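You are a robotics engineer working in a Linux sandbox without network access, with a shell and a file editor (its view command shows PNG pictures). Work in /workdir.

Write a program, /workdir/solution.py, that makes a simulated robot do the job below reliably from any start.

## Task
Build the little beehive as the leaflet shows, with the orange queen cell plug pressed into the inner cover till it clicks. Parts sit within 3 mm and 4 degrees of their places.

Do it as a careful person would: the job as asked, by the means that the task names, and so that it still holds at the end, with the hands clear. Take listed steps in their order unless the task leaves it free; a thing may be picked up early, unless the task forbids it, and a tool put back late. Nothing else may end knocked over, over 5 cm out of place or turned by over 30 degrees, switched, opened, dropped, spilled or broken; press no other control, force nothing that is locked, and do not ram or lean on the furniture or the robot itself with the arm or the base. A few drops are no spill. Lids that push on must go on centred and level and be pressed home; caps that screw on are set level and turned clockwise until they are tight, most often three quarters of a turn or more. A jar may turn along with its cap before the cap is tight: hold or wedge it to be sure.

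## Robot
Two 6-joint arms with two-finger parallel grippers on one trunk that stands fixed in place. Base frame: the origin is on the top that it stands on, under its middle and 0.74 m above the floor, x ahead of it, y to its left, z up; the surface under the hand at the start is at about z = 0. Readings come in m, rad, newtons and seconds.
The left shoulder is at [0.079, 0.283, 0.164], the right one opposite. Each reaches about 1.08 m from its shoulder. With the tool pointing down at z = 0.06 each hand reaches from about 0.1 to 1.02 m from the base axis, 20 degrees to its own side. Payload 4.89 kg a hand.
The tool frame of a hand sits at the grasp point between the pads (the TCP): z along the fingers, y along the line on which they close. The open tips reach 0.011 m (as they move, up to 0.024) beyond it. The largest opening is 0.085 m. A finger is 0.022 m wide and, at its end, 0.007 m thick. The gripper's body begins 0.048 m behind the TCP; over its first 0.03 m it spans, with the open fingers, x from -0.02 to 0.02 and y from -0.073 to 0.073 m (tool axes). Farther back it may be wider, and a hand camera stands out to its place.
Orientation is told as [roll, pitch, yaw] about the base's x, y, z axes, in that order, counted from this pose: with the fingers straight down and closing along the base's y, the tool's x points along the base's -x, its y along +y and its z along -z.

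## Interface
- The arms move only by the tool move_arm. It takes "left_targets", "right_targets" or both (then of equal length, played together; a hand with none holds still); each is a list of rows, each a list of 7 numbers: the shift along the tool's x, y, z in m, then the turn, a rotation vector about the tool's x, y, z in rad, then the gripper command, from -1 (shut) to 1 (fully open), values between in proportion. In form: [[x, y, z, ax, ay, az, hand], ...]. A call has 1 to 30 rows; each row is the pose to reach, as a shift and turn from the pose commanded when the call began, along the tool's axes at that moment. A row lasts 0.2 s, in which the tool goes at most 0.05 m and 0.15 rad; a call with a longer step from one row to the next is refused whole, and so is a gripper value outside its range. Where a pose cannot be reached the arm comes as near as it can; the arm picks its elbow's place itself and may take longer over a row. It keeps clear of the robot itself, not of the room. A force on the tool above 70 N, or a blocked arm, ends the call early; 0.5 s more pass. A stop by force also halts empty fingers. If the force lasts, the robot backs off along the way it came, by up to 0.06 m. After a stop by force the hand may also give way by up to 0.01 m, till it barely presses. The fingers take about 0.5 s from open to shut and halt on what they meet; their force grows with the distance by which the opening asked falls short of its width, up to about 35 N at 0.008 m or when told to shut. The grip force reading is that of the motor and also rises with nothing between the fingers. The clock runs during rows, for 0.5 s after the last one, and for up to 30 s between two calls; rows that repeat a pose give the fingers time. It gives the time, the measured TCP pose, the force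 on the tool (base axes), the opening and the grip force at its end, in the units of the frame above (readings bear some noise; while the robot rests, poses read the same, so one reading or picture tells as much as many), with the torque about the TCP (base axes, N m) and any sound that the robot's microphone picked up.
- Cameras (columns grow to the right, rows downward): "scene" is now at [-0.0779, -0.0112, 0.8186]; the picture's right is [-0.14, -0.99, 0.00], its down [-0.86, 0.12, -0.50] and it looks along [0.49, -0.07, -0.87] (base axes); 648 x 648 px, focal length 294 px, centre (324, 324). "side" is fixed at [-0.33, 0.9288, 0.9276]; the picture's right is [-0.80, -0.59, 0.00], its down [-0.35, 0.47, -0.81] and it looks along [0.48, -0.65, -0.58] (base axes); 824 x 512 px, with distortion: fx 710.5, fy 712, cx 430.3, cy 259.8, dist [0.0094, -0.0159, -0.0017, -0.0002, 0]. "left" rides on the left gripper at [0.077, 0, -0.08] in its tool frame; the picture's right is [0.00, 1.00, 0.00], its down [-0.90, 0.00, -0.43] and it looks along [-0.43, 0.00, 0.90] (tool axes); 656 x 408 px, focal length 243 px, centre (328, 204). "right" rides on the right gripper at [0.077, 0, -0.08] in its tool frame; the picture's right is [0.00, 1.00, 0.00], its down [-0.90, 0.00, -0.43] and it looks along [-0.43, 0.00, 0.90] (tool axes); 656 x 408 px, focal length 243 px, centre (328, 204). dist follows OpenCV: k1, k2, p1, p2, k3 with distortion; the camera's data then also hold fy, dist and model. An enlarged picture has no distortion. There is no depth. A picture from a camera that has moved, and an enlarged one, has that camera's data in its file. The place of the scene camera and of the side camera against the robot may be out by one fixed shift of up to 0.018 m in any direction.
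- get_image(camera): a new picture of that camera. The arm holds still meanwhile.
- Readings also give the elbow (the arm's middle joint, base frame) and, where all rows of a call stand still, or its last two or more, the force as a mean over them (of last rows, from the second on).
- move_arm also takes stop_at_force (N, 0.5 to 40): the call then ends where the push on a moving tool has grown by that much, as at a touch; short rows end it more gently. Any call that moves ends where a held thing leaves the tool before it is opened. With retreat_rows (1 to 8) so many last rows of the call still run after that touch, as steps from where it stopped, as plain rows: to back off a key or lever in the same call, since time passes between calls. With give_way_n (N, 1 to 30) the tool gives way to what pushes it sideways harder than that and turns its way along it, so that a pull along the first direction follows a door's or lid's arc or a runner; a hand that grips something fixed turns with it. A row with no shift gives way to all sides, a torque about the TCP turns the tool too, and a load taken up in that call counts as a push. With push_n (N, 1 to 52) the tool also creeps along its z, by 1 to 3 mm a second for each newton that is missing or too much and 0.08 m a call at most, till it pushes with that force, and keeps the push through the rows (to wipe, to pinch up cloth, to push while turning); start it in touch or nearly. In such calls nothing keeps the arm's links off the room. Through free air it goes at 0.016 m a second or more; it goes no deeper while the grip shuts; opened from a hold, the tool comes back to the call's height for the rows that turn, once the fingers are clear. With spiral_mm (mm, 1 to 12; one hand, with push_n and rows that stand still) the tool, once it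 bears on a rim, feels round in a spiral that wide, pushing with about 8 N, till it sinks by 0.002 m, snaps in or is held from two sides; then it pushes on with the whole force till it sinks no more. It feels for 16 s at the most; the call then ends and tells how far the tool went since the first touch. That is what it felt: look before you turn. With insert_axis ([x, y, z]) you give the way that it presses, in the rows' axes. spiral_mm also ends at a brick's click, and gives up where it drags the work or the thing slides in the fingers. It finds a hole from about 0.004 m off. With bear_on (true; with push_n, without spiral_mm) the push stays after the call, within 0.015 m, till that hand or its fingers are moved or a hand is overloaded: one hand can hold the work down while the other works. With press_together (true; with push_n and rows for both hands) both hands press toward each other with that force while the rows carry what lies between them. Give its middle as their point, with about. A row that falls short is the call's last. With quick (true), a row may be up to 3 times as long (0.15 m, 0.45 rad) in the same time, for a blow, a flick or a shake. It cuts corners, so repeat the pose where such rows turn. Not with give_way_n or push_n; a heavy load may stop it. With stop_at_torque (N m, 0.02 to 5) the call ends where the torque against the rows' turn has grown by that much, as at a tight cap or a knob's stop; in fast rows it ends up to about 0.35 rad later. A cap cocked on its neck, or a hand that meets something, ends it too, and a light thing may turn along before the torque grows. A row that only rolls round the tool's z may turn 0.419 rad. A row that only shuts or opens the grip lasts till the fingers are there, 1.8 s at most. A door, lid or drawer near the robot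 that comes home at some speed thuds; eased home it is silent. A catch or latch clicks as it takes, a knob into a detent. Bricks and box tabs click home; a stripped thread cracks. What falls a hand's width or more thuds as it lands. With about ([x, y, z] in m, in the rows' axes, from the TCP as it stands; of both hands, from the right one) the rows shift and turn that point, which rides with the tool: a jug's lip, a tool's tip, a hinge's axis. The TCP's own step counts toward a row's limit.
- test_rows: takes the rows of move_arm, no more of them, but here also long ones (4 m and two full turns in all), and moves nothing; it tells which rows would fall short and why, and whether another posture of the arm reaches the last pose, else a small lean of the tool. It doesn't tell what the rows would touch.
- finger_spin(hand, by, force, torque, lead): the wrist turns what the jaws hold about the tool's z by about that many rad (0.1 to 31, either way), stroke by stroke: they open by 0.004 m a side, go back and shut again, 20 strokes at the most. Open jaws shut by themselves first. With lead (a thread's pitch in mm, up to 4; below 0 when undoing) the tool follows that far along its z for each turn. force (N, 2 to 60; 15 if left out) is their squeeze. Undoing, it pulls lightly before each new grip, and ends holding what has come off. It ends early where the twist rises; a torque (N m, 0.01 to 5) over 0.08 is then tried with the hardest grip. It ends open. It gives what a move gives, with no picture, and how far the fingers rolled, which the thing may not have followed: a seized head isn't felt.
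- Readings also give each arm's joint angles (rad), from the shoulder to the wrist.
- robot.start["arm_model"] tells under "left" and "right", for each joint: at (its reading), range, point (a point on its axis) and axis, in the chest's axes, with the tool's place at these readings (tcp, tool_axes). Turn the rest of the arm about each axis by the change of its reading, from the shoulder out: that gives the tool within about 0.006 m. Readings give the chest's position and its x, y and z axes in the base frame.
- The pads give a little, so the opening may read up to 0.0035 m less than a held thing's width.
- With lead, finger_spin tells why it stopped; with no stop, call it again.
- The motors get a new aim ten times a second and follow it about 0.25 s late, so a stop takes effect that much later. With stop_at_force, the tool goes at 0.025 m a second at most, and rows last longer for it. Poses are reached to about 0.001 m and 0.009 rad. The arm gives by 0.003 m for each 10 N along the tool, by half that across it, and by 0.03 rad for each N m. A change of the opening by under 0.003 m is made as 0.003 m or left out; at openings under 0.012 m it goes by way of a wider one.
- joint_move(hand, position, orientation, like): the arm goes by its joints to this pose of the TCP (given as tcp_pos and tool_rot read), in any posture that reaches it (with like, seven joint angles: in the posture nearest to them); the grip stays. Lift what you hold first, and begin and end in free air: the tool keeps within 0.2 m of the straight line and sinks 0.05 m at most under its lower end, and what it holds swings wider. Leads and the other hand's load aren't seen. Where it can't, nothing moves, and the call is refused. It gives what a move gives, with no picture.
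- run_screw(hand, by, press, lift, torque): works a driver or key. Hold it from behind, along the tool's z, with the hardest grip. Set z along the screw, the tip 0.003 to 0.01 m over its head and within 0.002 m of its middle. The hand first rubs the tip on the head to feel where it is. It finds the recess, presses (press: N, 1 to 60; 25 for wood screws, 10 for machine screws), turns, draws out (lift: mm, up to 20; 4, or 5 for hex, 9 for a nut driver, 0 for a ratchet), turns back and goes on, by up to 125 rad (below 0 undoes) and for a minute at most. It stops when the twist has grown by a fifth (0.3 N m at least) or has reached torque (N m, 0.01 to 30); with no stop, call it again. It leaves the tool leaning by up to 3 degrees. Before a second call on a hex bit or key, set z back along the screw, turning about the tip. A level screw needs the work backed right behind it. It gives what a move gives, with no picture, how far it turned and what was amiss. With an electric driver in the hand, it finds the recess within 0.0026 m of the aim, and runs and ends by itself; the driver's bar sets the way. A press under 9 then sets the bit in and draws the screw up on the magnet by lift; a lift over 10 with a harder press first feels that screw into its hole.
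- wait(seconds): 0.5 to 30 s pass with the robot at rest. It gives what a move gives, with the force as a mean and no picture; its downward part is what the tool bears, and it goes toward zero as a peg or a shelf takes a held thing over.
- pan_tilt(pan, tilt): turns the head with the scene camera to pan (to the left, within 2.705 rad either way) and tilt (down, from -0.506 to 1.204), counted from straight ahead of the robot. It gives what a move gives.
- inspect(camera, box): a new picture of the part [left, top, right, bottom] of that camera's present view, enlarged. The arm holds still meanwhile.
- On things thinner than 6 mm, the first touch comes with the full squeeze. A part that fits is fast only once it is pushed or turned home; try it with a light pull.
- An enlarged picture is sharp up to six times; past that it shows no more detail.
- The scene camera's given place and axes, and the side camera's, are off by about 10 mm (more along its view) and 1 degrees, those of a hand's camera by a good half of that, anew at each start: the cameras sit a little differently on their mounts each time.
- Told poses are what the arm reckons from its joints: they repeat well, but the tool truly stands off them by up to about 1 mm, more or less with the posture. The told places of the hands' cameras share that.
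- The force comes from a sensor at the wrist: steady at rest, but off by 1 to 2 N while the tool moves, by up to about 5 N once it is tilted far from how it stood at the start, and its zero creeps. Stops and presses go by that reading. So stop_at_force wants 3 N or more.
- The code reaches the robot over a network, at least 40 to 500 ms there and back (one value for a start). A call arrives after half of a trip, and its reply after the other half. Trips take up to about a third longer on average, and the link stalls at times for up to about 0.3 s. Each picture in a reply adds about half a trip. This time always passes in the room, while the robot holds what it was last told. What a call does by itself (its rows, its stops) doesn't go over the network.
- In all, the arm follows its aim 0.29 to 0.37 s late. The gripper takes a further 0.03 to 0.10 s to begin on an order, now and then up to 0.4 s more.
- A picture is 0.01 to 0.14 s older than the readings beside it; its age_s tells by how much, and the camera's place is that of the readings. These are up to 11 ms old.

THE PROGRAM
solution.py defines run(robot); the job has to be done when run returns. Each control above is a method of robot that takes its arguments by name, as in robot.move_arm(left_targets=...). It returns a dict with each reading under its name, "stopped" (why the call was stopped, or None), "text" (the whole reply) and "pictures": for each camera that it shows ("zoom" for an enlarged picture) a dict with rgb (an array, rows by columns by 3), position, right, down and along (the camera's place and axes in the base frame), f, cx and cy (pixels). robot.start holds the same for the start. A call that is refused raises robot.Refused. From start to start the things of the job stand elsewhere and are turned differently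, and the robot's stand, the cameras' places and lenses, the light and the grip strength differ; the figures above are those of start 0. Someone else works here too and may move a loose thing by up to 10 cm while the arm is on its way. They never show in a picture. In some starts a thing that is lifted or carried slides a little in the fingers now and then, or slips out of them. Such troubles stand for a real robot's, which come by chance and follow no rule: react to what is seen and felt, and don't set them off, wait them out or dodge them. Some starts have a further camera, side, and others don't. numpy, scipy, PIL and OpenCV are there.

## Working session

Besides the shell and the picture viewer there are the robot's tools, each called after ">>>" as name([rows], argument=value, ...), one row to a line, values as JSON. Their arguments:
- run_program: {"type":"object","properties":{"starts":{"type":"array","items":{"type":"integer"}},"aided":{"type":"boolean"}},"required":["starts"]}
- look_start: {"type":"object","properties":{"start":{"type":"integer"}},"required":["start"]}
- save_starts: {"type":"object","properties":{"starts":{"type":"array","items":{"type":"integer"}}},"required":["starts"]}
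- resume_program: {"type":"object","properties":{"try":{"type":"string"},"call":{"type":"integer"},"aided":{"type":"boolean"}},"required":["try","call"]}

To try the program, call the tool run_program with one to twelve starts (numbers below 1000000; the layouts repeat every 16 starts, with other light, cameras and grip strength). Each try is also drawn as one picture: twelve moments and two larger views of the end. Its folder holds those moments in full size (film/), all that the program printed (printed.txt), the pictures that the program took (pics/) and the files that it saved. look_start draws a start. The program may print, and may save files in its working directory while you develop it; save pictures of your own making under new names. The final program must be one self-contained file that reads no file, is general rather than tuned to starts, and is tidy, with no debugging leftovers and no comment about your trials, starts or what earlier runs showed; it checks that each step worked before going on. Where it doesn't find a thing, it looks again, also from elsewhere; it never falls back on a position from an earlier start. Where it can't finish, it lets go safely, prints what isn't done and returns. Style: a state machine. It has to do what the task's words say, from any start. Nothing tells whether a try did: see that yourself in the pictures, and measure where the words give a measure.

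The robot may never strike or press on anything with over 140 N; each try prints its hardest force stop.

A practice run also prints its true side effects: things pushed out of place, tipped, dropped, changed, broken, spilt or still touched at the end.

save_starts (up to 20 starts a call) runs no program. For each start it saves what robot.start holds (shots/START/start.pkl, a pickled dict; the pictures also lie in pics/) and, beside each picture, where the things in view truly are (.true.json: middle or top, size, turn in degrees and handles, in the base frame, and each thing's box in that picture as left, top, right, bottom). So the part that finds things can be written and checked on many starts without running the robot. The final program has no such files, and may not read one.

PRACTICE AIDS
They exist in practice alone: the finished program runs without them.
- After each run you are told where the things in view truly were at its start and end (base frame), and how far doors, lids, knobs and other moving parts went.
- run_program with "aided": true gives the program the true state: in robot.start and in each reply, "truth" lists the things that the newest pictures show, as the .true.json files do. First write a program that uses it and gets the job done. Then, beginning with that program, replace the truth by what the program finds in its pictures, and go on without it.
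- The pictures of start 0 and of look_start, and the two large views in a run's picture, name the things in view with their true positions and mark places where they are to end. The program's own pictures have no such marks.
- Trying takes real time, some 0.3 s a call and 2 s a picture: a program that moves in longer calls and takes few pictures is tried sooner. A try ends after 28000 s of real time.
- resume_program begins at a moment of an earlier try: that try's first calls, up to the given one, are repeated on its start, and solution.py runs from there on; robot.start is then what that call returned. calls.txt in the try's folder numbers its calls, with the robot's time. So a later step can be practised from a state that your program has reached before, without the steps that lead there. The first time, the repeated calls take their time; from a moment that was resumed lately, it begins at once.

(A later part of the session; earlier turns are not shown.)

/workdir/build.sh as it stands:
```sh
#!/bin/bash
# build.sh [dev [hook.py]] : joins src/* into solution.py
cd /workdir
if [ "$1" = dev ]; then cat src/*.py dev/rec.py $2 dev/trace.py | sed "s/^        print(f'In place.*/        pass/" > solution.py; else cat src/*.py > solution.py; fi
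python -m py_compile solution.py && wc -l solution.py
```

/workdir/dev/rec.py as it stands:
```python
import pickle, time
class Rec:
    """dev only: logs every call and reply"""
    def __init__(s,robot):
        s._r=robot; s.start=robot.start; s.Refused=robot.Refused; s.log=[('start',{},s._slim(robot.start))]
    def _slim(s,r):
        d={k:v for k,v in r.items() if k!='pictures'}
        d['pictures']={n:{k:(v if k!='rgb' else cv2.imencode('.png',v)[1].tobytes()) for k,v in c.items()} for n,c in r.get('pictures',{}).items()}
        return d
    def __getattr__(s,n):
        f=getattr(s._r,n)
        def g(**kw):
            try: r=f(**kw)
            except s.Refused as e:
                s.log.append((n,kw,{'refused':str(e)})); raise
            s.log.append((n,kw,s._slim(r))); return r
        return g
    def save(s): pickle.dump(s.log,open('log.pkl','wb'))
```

```bash
cd /workdir && cat src/40_views* src/45_search*
```

```text
# ---------------------------------------------------------------- pictures, and fitting shapes to their edges

# Colours as measured against the table's: weight, then middle and spread of brightness, warmth and greenness.
SWATCHES = (
    (TABLE, 2.9, (0.04, -0.03, -0.01), (0.15, 0.05, 0.03)),
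    (TABLE, 2.1, (-0.16, 0.04, 0.01), (0.23, 0.07, 0.03)),
    (PINE, 0.8, (0.54, -0.13, 0.11), (0.14, 0.06, 0.03)),
    (PINE, 0.8, (0.43, -0.04, 0.12), (0.14, 0.05, 0.03)),
    (PINE, 0.8, (0.27, 0.07, 0.12), (0.14, 0.05, 0.03)),
    (PINE, 0.6, (-0.21, 0.18, 0.13), (0.29, 0.14, 0.05)),
    (WHITE, 0.6, (0.55, -0.4, -0.01), (0.15, 0.05, 0.03)),
    (WHITE, 0.6, (0.32, -0.32, 0.0), (0.15, 0.06, 0.03)),
    (WHITE, 0.5, (-0.04, -0.16, 0.04), (0.35, 0.14, 0.05)),
    (YELLOW, 0.7, (0.03, 0.42, 0.49), (0.52, 0.18, 0.15)),
    (YELLOW, 0.6, (-0.24, 1.02, 0.94), (0.18, 0.12, 0.1)),
    (YELLOW, 0.8, (-0.26, 0.78, 0.72), (0.29, 0.11, 0.09)),
    (BLUE, 0.6, (-0.17, -1.07, 0.01), (0.29, 0.1, 0.04)),
    (BLUE, 0.4, (-0.45, -0.89, -0.07), (0.42, 0.26, 0.06)),
    (GREEN, 0.5, (0.08, -0.51, 0.66), (0.32, 0.15, 0.24)),
    (GREEN, 0.5, (-0.47, -0.5, 1.03), (0.21, 0.13, 0.09)),
    (RED, 1.0, (-0.13, 0.34, -0.62), (0.26, 0.09, 0.06)),
    (ORANGE, 0.2, (0.08, 0.65, 0.07), (0.14, 0.12, 0.08)),
    (ORANGE, 0.3, (-0.02, 0.47, -0.05), (0.34, 0.15, 0.08)),
    (ORANGE, 0.3, (-0.28, 0.92, 0.11), (0.28, 0.13, 0.1)),
    (ORANGE, 0.2, (-0.36, 1.23, 0.32), (0.23, 0.15, 0.11)),
    (OTHER_COLOUR, 1.0, (-0.5, -0.2, 0.0), (1.0, 0.6, 0.5)),
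    (DARK, 0.6, (-0.8, 0.1, -0.1), (0.5, 0.18, 0.1)),
)
COLOUR_AXES = np.array([[1 / 3, 1 / 3, 1 / 3], [1, 0, -1], [-1, 2, -1]], np.float32)


class Camera:
    """What is learnt about a camera during the job: how it sits on its mount, and its colour cast."""

    def __init__(self, name, first_picture):
        self.name, self.first_picture = name, first_picture
        self.fix = np.eye(4)
        self.doubt = np.repeat((0.012, 0.02) if name == 'scene' else (0.006, 0.01), 3)
        self.table_samples, self.table_colour = np.zeros((0, 3), np.float32), None


def told_pose(picture):
    return pose(picture['position'], Rotation.from_matrix(np.c_[picture['right'], picture['down'], picture['along']]).as_matrix())


class View:
    """One picture, where it is told to be taken from, and the balls of the robot's body that may be in its way."""

    def __init__(self, camera, picture, told, body):
        self.camera, self.rgb, self.told = camera, picture['rgb'], told
        self.focal, self.centre = picture['f'], np.array([picture['cx'], picture['cy']]) - 0.5
        self.size = np.array(self.rgb.shape[1::-1])
        self.body = body[np.linalg.norm(body[:, :3] - told[:3, 3], axis=1) > body[:, 3] + 0.015]

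    def tones(self):
        return cv2.GaussianBlur(np.log(self.rgb.astype(np.float32) + 25), (0, 0), 0.8)

    @property
    def where(self):
        return self.told @ self.camera.fix

    def project(self, points):
        """The pixels of points, and the points in the camera's frame."""
        local = apply(inverse(self.where), points)
        return local[..., :2] / np.maximum(local[..., 2:], 1e-3) * self.focal + self.centre, local

    def rays(self, pixels):
        local = np.c_[(pixels - self.centre) / self.focal, np.ones(len(pixels))]
        return unit(local @ self.where[:3, :3].T)

    def _shades(self):
        small = cv2.resize(cv2.GaussianBlur(self.rgb, (0, 0), 0.7), None, fx=0.5, fy=0.5, interpolation=cv2.INTER_AREA)
        return np.log(small.astype(np.float32) + 8) @ COLOUR_AXES.T

    def colours(self):
        """At half size: for each colour, how much a pixel speaks for it (up to 1) or against it."""
        shades = self._shades() - self.camera.table_colour
        chances = np.zeros((OTHER_COLOUR + 1,) + shades.shape[:2], np.float32)
        for colour, weight, middle, spread in SWATCHES:
            squares = (((shades - np.float32(middle)) / np.float32(spread)) ** 2).sum(axis=2)
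            chances[colour] += np.float32(weight / np.prod(spread)) * (1 + squares / 12) ** -7.5
        chances /= chances.sum(axis=0)
        verdicts = 1.2 * chances - 0.2 - 0.6 * chances[TABLE]
        verdicts[OTHER_COLOUR] = 0
        return verdicts.astype(np.float16)

    def learn_colour_cast(self):
        """Takes the commonest colour at the table's height, in this view and earlier ones, for the table's."""
        spots = np.array(list(itertools.product(np.arange(0.05, 0.75, 0.015), np.arange(-0.6, 0.6, 0.015), [0])))
        pixels = (self.project(spots[self.shows(spots)])[0] / 2).astype(int)
        samples = self.camera.table_samples = np.vstack([self.camera.table_samples, self._shades()[pixels[:, 1], pixels[:, 0]]])
        misses = np.abs((samples - np.median(samples, axis=0)) * (0.2, 1, 2)).sum(axis=1)
        self.camera.table_colour = np.median(samples[misses < np.percentile(misses, 60)], axis=0)

    def clear_of_body(self):
        """At half size: 1 where the robot is not in the picture, else 0."""
        columns, rows = np.meshgrid(*(np.arange(3.5, length, 8) for length in self.size))
        clear = ~meets_balls(self.where[:3, 3], self.rays(np.c_[columns.ravel(), rows.ravel()]), np.inf, self.body)
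        return cv2.resize(clear.reshape(rows.shape).astype(np.float32), self.colours.shape[:0:-1])

    def shows(self, points):
        """Which points lie in the picture and not behind the robot."""
        pixels, local = self.project(points)
        seen = (local[:, 2] > 0.02) & ((pixels > 3) & (pixels < self.size - 4)).all(axis=1)
        eye = self.where[:3, 3]
        seen[seen] = ~meets_balls(eye, unit(points[seen] - eye), np.linalg.norm(local[seen], axis=1), self.body)
        return seen

    def in_sight(self, shape, where, points, others):
        """Which of a shape's points lie in the picture with nothing before them."""
        eye, placed = self.where[:3, 3], apply(where, points)
        seen = self.shows(placed)
        seen[seen] = ~shape.hides(apply(inverse(where), eye), points[seen], -0.1 * MM)
        for other in others:
            back = inverse(other.where)
            seen[seen] = ~other.shape.hides(apply(back, eye), apply(back, placed[seen]), 0.3 * MM)
        return seen


class Edges:
    """The edges of a placed shape that a view should show, and the picture's own edges beside them."""

    def __init__(self, view, shape, where, others, reach, most=600):
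        facing = np.einsum('ijk,ik->ij', shape.edge_normals,
                           apply(inverse(where), view.where[:3, 3]) - shape.edge_points) > 0
        chosen = np.flatnonzero(np.where(shape.edge_sharp, facing.any(axis=1), facing[:, 0] != facing[:, 1]))
        share = max(1, len(chosen) / most)
        chosen = chosen[:most][view.in_sight(shape, where, shape.edge_points[chosen[:most]], others)]
        self.view, self.points, self.lengths = view, shape.edge_points[chosen], share * shape.edge_lengths[chosen]
        self.outline = facing[chosen, 0] != facing[chosen, 1]
        self.pixels, local = view.project(apply(where, self.points))
        ahead = unit(view.project(apply(where, self.points + 1e-4 * shape.edge_tangents[chosen]))[0] - self.pixels)
        self.across = ahead[:, ::-1] * (-1, 1)
        self.pixel_size = (np.median(local[:, 2]) if len(chosen) else 1.0) / view.focal
        self.reach = int(np.clip(reach / self.pixel_size, 3, 60))
        self.offsets, self.strengths = self._peaks(ahead)

    def _peaks(self, ahead):
        steps = np.arange(-self.reach - 2, self.reach + 3)
        profile = np.zeros((len(ahead), len(steps), 3), np.float32)
        for aside in (-2, 0, 2) if len(ahead) else ():
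            spots = (self.pixels + aside * ahead)[:, None] + self.across[:, None] * steps[:, None]
            profile += cv2.remap(self.view.tones, spots.astype(np.float32), None, cv2.INTER_LINEAR,
                                 borderMode=cv2.BORDER_REPLICATE) / 3
        slope = np.linalg.norm(profile[:, 2:] - profile[:, :-2], axis=2)
        before, here, after = slope[:, :-2], slope[:, 1:-1], slope[:, 2:]
        offsets = steps[2:-2] + 0.5 * (before - after) / np.minimum(before - 2 * here + after, -1e-6)
        return offsets, np.where((here > before) & (here >= after), np.clip((here - 0.03) / 0.12, 0, 1), 0)

    def pull(self, where, width):
        """For each point: how far its best edge lies (px), how much that counts, and its place for the camera."""
        pixels, local = self.view.project(apply(where, self.points))
        misses = self.offsets - np.einsum('ij,ij->i', pixels - self.pixels, self.across)[:, None]
        weights = self.strengths / (1 + (misses / width) ** 2) ** 2
        best = np.arange(len(pixels)), weights.argmax(axis=1)
        return misses[best], weights[best], local


def adjust(sightings, reaches, others=(), cameras=()):
    """Moves things, and the given cameras, till the things' edges lie on those in the views.

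    A sighting is (thing, views, pivot, spread): the thing may stray from its present pose by
    about the six spreads along and about the axes of the pivot, a pose in the thing's frame.
    """
    things = [thing for thing, _, _, _ in sightings]
    priors = [thing.where for thing in things]
    count = 6 * (len(things) + len(cameras))
    stiffness = 1 / np.concatenate([spread for *_, spread in sightings] + [camera.doubt for camera in cameras]) ** 2
    for reach in reaches:
        found = [(k, Edges(view, thing.shape, thing.where, [t for t in (*things, *others) if t is not thing], reach))
                 for k, (thing, views, _, _) in enumerate(sightings) for view in views]
        for narrowing in (0.7, 0.55, 0.4, 0.3):
            strayed = [twist(inverse(prior @ pivot) @ thing.where @ pivot)
                       for prior, (thing, _, pivot, _) in zip(priors, sightings)]
            strayed = np.concatenate(strayed + [twist(camera.fix) for camera in cameras])
            normal, right = np.diag(stiffness), -stiffness * strayed
            for k, edges in found:
                thing, _, pivot, _ = sightings[k]
                misses, weights, local = edges.pull(thing.where, max(0.8, narrowing * edges.reach))
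                slopes = np.c_[edges.across, -np.einsum('ij,ij->i', edges.across, local[:, :2] / local[:, 2:])]
                slopes *= edges.view.focal / local[:, 2:]
                pushes = slopes @ edges.view.where[:3, :3].T @ (thing.where @ pivot)[:3, :3]
                rows = np.zeros((len(local), count))
                rows[:, 6 * k:6 * k + 6] = np.c_[pushes, np.cross(apply(inverse(pivot), edges.points), pushes)]
                if edges.view.camera in cameras:
                    column = 6 * (len(things) + cameras.index(edges.view.camera))
                    rows[:, column:column + 6] = -np.c_[slopes, np.cross(local, slopes)]
                weights = weights / (1 + (1.5 * MM / edges.pixel_size) ** 2) / max(1, len(local) / 200)
                normal += rows.T @ (rows * weights[:, None])
                right += rows.T @ (weights * misses)
            steps = np.linalg.solve(normal, right).reshape(-1, 6)
            for (thing, _, pivot, _), step in zip(sightings, steps):
                thing.where = from_twist(twist(thing.where @ pivot @ from_twist(step) @ inverse(pivot)))
            for camera, step in zip(cameras, steps[len(things):]):
                camera.fix = camera.fix @ from_twist(step)


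# ---------------------------------------------------------------- searching pictures for things

EDGE_WORTH = 0.01
LEVEL = np.array([1, 1, 1e-3, 1e-3, 1e-3, 1])


class Clues:
    """What a view says about a shape, less what other things account for; scores many poses at once."""

    def __init__(self, view, shape, others):
        self.view, self.shape = view, shape
        self.palette, self.face_layers = np.unique(shape.face_colours, return_inverse=True)
        self.verdicts = view.colours[self.palette].astype(np.float32)
        clear = view.clear_of_body()
        self.free = clear.copy()
        for other in others:
            for piece in other.shape.pieces:
                pixels, local = view.project(apply(other.where, piece.corners))
                if local[:, 2].min() > 0.02:
                    outline = cv2.convexHull(np.int32(pixels / 2 + 0.25))
                    cv2.fillConvexPoly(self.free, outline, 0)
                    for colour, layer in zip(self.palette, self.verdicts):
                        if colour in (piece.colour, DARK) or other.kind == 'leaflet':
                            cv2.fillConvexPoly(layer, outline, -0.1)
        self.verdicts *= clear
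        self.table = next(((other.middle[1], 0.62) for other in others if other.kind == 'floor'), (0, 0.85))
        self.maps = None

    def marks(self, colour):
        """The pixels that show a colour, and about how much surface they stand for."""
        layer = cv2.blur(self.verdicts[list(self.palette).index(colour)], (2, 2))
        rays = self.view.rays(2.0 * np.argwhere(layer > 0.4)[:, ::-1] + 0.5)
        eye = self.view.where[:3, 3]
        spots = eye + rays * (eye[2] - 0.05) / np.maximum(-rays[:, 2:], 1e-3)
        on_table = (np.abs(spots[:, :2] - (0.4, self.table[0])) < (0.44, self.table[1])).all(axis=1)
        return rays[on_table], (((spots[on_table] - eye) @ self.view.where[:3, 2] * 2 / self.view.focal) ** 2)

    def coarsen(self, grain, distance):
        """Prepares maps whose pixels cover the grain at that distance, with a border that says nothing."""
        size = np.round(self.view.size * min(0.7, distance / (self.view.focal * grain))).astype(int)
        tones = cv2.resize(self.view.tones, size, interpolation=cv2.INTER_AREA)
        dx, dy = cv2.Sobel(tones, -1, 1, 0, scale=1 / 8), cv2.Sobel(tones, -1, 0, 1, scale=1 / 8)
        straight, slant = (dx * dx - dy * dy).sum(axis=2), 2 * (dx * dy).sum(axis=2)
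        free = 0.4 + 0.6 * cv2.resize(self.free, size, interpolation=cv2.INTER_AREA)
        strength = free / (np.hypot(straight, slant) + 0.08 ** 2)
        layers = [cv2.resize(layer, size, interpolation=cv2.INTER_AREA) for layer in self.verdicts]
        layers += [straight * strength, slant * strength]
        self.maps = np.pad([cv2.GaussianBlur(layer, (0, 0), 0.8) for layer in layers], ((0, 0), (1, 1), (1, 1)))

    def _cells(self, local):
        rows, columns = self.maps.shape[1:]
        scale = (np.array([columns, rows]) - 2) / self.view.size
        nearness = 1 / np.maximum(local[:, 2], 0.01)
        u, v = (np.clip(local[:, k] * nearness * float(self.view.focal * scale[k])
                        + float((self.view.centre[k] + 0.5) * scale[k] + 1), 0, limit - 1).astype(np.int32)
                for k, limit in enumerate((columns, rows)))
        return v * columns + u

    def scores(self, poses, faces=300, edges=200):
        shape, maps = self.shape, self.maps.reshape(len(self.maps), -1)
        local = np.float32(inverse(self.view.where) @ poses)
        axes, origins = local[:, :3, :3], local[:, :3, 3:]
        eyes = -(axes * origins).sum(axis=1)

        def facing(points, normals):
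            return eyes @ np.float32(normals.T) - np.float32((points * normals).sum(axis=1))

        points = shape.face_points[:faces]
        verdicts = maps[self.face_layers[:faces], self._cells(axes @ np.float32(points.T) + origins)]
        total = (np.maximum(facing(points, shape.face_normals[:faces]), 0) * verdicts).mean(axis=1)
        total *= shape.face_area * len(shape.face_points) / np.linalg.norm(eyes - shape.middle, axis=1)

        points, normals = shape.edge_points[:edges], shape.edge_normals[:edges]
        first, second = facing(points, normals[:, 0]) > 0, facing(points, normals[:, 1]) > 0
        shown = (first != second) | (first & shape.edge_sharp[:edges])
        places, tangents = axes @ np.float32(points.T) + origins, axes @ np.float32(shape.edge_tangents[:edges].T)
        x = places[:, 1] * tangents[:, 2] - places[:, 2] * tangents[:, 1]
        y = places[:, 2] * tangents[:, 0] - places[:, 0] * tangents[:, 2]
        cells = self._cells(places)
        match = (maps[-2, cells] * (x * x - y * y) + maps[-1, cells] * 2 * x * y) / (x * x + y * y + 1e-12)
        worth = min(EDGE_WORTH, shape.radius / 6) * len(shape.edge_points) / len(points)
        return total + worth * (shown * match) @ shape.edge_lengths[:edges]


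def stances(kind, count, random, fallen):
    """Random poses over the origin in which a thing may stand, or lie if it has fallen."""
    shape = SHAPES[kind]
    yaws = turns(2, random.uniform(0, 2 * math.pi, count))
    if not fallen and kind != 'plug':
        return shift(z=MARKS[kind][1] * MM) @ yaws
    if kind == 'plug':
        sides = np.array([turn(x=-75 * DEG)] * 3 + [turn(x=math.pi)])
    else:
        sides = from_twist(np.c_[np.zeros((24, 3)), Rotation.create_group('O').as_rotvec()])
    leans = random.normal(size=(count, 2)) * random.choice((0.0, 0.15, 0.5), (count, 1)) * fallen
    poses = yaws @ from_twist(np.c_[np.zeros((count, 3)), leans, np.zeros(count)]) @ random.choice(sides, count)
    poses[:, 2, 3] = -(poses[:, 2, :3] @ shape.corners.T).min(axis=1)
    poses[:, 2, 3] += fallen * random.choice((0, 0, 0.01, 0.025, 0.05, 0.14), count)
    return poses


def guesses(kind, clues, count, random, fallen):
    """Poses that put some point of the thing's telling colour on a pixel of that colour."""
    shape, colour = SHAPES[kind], MARKS[kind][0]
    found = []
    for clue in clues:
        rays, areas = clue.marks(colour)
        if len(rays):
            rays, eye = random.choice(rays, count, p=areas / areas.sum()), clue.view.where[:3, 3]
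            poses = stances(kind, count, random, fallen)
            points = random.choice(shape.face_points[shape.face_colours == colour], count)
            points = np.einsum('ijk,ik->ij', poses[:, :3, :3], points) + poses[:, :3, 3]
            poses[:, :3, 3] += eye + rays * (points[:, 2:] - eye[2]) / rays[:, 2:] - points
            found.append(poses)
    return np.concatenate(found) if found else np.zeros((0, 4, 4))


def climb(clues, poses, pivot, spread, random, climbers=40, keep=3):
    """Lets the best of some poses climb to better scores; gives the best few that differ."""
    shape, count = clues[0].shape, 16
    best = None
    for grain, strides in ((1, (1, 0.7, 0.5)), (0.5, (0.4, 0.3, 0.2)), (0.25, (0.15, 0.1, 0.06))):
        for clue in clues:
            places = poses[:, :3, :3] @ shape.middle + poses[:, :3, 3]
            distance = np.median(np.linalg.norm(places - clue.view.where[:3, 3], axis=1))
            clue.coarsen(grain * min(0.005, shape.radius / 8), distance)
        if best is None:
            best = np.concatenate([sum(clue.scores(part, 100, 60) for clue in clues)
                                   for part in np.array_split(poses, 1 + len(poses) // 2000)])
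        poses = poses[np.argsort(-best)[:climbers]]
        for stride in strides:
            steps = random.normal(size=(len(poses) * count, 6)) * spread * stride * (random.random((len(poses) * count, 6)) < 0.6)
            steps[::count] = 0
            tries = np.repeat(poses, count, axis=0) @ pivot @ from_twist(steps) @ inverse(pivot)
            sunk = np.maximum(0, -0.003 - tries[:, 2, 3] - (tries[:, 2, :3] @ shape.corners.T).min(axis=1))
            scores = (sum(clue.scores(tries) for clue in clues) - sunk * shape.radius * len(clues)).reshape(-1, count)
            poses, best = tries.reshape(-1, count, 4, 4)[np.arange(len(poses)), scores.argmax(axis=1)], scores.max(axis=1)
        climbers, count = math.ceil(climbers / 2), count + 8
    chosen = []
    for candidate in poses[np.argsort(-best)]:
        if all(mismatch(shape, candidate, other) > 0.005 for other in chosen):
            chosen.append(candidate)
    return chosen[:keep]


def mismatch(shape, first, second):
    """How far the corners of a shape's bounding box in one pose lie from the nearest ones in another."""
    gaps = apply(first, shape.box.corners)[:, None] - apply(second, shape.box.corners)
    return np.linalg.norm(gaps, axis=2).min(axis=1).max()


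class Agreement:
    """How well views bear out a thing's pose: shares of its edges and of its colours, and how much of it they show."""

    def __init__(self, thing, views, others):
        shape, sums = thing.shape, np.zeros(4)
        for view in views:
            edges = Edges(view, shape, thing.where, others, 0.003)
            matched = edges.pull(thing.where, max(2, 0.002 / edges.pixel_size))[1]
            eye = apply(inverse(thing.where), view.where[:3, 3])
            facing = np.einsum('ij,ij->i', shape.face_normals, unit(eye - shape.face_points))[:2000]
            chosen = np.flatnonzero((facing > 0) & (shape.face_colours[:2000] != OTHER_COLOUR))
            chosen = chosen[view.in_sight(shape, thing.where, shape.face_points[chosen], others)]
            cells = (view.project(apply(thing.where, shape.face_points[chosen]))[0] / 2 + 0.25).astype(int)
            areas = facing[chosen] * shape.face_area * len(shape.face_points) / len(facing)
            lengths = edges.lengths * np.where(edges.outline, 1, 0.5)
            sums += (lengths @ matched, lengths.sum(),
                     areas @ view.colours[shape.face_colours[chosen], cells[:, 1], cells[:, 0]], areas.sum())
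        self.edges, self.colours = sums[0] / max(sums[1], 1e-9), sums[2] / max(sums[3], 1e-9)
        self.shown = sums[1] / (5 * shape.radius)
        self.score = sums[2] + 2 * min(EDGE_WORTH, shape.radius / 6) * (sums[0] - 0.3 * sums[1])


def best_fit(thing, poses, views, others, pivot, spread):
    """Fits a thing to the views' edges from each of some poses; gives the fit that agrees best, and its agreement."""
    fits = [thing.at(where) for where in poses]
    for fit in fits:
        adjust([(fit, views, pivot, spread)], (0.005, 0.003, 0.002), others)
    return max(((fit, Agreement(fit, views, others)) for fit in fits), key=lambda pair: pair[1].score)


def freedom(kind, reach):
    """The pivot and the spreads with which a loose thing may stray by about the reach."""
    shape = SHAPES[kind]
    spread = np.repeat((reach, min(0.5, reach / shape.radius)), 3)
    return shift(*shape.middle), spread * (LEVEL if kind in ALWAYS_LEVEL else (1, 1, 0.6, 0.7, 0.7, 1))


def free_slots(kind, others):
    """Poses in the empty rack slots next to those in which other things stand."""
    slots = [other.where @ shift(*side * SLOT_PITCH[rack]) for rack, kinds in RACKS.items() if kind in kinds
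             for other in others if other.kind in kinds and other.where[2, 2] > 0.95 for side in (-1, 1)]
    return [slot for slot in slots if all(np.linalg.norm(slot[:3, 3] - other.where[:3, 3]) > 0.02 for other in others)]


def find(kind, views, others, random, fallen=False):
    """Searches all of the table for a thing of some kind that is not among the others."""
    clues = [Clues(view, SHAPES[kind], others) for view in views]
    clues = sorted(clues, key=lambda clue: -clue.marks(MARKS[kind][0])[1].sum())[:5]
    poses = guesses(kind, clues, (12000 if fallen else 4000) // len(clues), random, fallen)
    if not len(poses):
        return None, None
    pivot, spread = freedom(kind, min(0.02, SHAPES[kind].radius / 4))
    on_its_head = (poses[:, 2, 2] < -0.7) & (kind == 'plug')
    poses = [where for group in (poses[on_its_head], poses[~on_its_head]) if len(group)
             for where in climb(clues, group, pivot, spread, random, climbers=100 if fallen else 40)]
    if kind in ('frame', 'feeder', 'vent board', 'entrance board'):
        poses.append(poses[0] @ pivot @ turn(x=math.pi) @ inverse(pivot))
    return best_fit(Thing(kind, None), poses + free_slots(kind, others), [clue.view for clue in clues], others, pivot, spread)


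def refind(thing, views, others, pivot, spread, random):
    """Searches round a thing's last pose, within about twice the spreads."""
    steps = random.normal(size=(1200, 6)) * spread * random.random((1200, 1)) * 1.5
    poses = thing.where @ pivot @ from_twist(steps) @ inverse(pivot)
    poses = climb([Clues(view, thing.shape, others) for view in views], poses, pivot, spread / 2, random, 12, 2)
    return best_fit(thing, [thing.where] + poses, views, others, pivot, spread)


def seen_alone(thing, view, random):
    """The pose that a thing seems to have in one view of a camera that may sit a little askew."""
    along = unit(thing.shape.middle - apply(inverse(thing.where), view.where[:3, 3]))
    pivot = pose(thing.shape.middle, Rotation.align_vectors([along], [UP])[0].as_matrix())
    return refind(thing, [view], [], pivot, np.array([0.012, 0.012, 0.015, 0.02, 0.02, 0.03]), random)


def calibrate(camera, views, hive, spread, random):
    """Finds how a camera sits on its mount from its views of the hive, which may stray by the spread."""
    sightings = [(view, *seen_alone(hive, view, random)) for view in views]
    sightings = [(view, apply(inverse(view.where) @ seen.where, hive.shape.box.corners))
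                 for view, seen, agreement in sightings if agreement.edges > 0.4]

    def misses(unknowns):
        corners = apply(hive.where @ from_twist(unknowns[6:]), hive.shape.box.corners)
        gaps = [apply(view.told @ from_twist(unknowns[:6]), local) - corners for view, local in sightings]
        return np.r_[np.ravel(gaps) / 0.002, unknowns / np.r_[camera.doubt, spread] / 2]

    best = least_squares(misses, np.r_[twist(camera.fix), np.zeros(6)], loss='cauchy', x_scale=0.01).x
    views = [view for (view, _), gaps in zip(sightings, misses(best)[:-12].reshape(-1, 24)) if np.abs(gaps).mean() < 1]
    camera.fix, hive.where = from_twist(best[:6]), hive.where @ from_twist(best[6:])
    adjust([(hive, views, np.eye(4), spread)], (0.003, 0.002, 0.002), cameras=[camera])
    return len(views)
```

```bash
cd /workdir && ./build.sh && cp -r src backup/src_039 && cp solution.py backup/solution_039.py && python -c "import ast;ast.parse(open('solution.py').read())" && wc -l solution.py && head -30 solution.py
```

```text
2304 solution.py
2304 solution.py
import collections
import functools
import itertools
import math

import cv2
import numpy as np
from scipy.optimize import least_squares
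from scipy.sparse.csgraph import dijkstra
from scipy.spatial import ConvexHull
from scipy.spatial.transform import Rotation

MM = 0.001
DEG = math.pi / 180
UP = np.array([0.0, 0.0, 1.0])


# ---------------------------------------------------------------- rigid poses (4 x 4 matrices)

def pose(position=(0, 0, 0), rotation=None):
    matrix = np.eye(4)
    matrix[:3, 3] = position
    if rotation is not None:
        matrix[:3, :3] = rotation
    return matrix


def shift(x=0.0, y=0.0, z=0.0):
    return pose((x, y, z))
```

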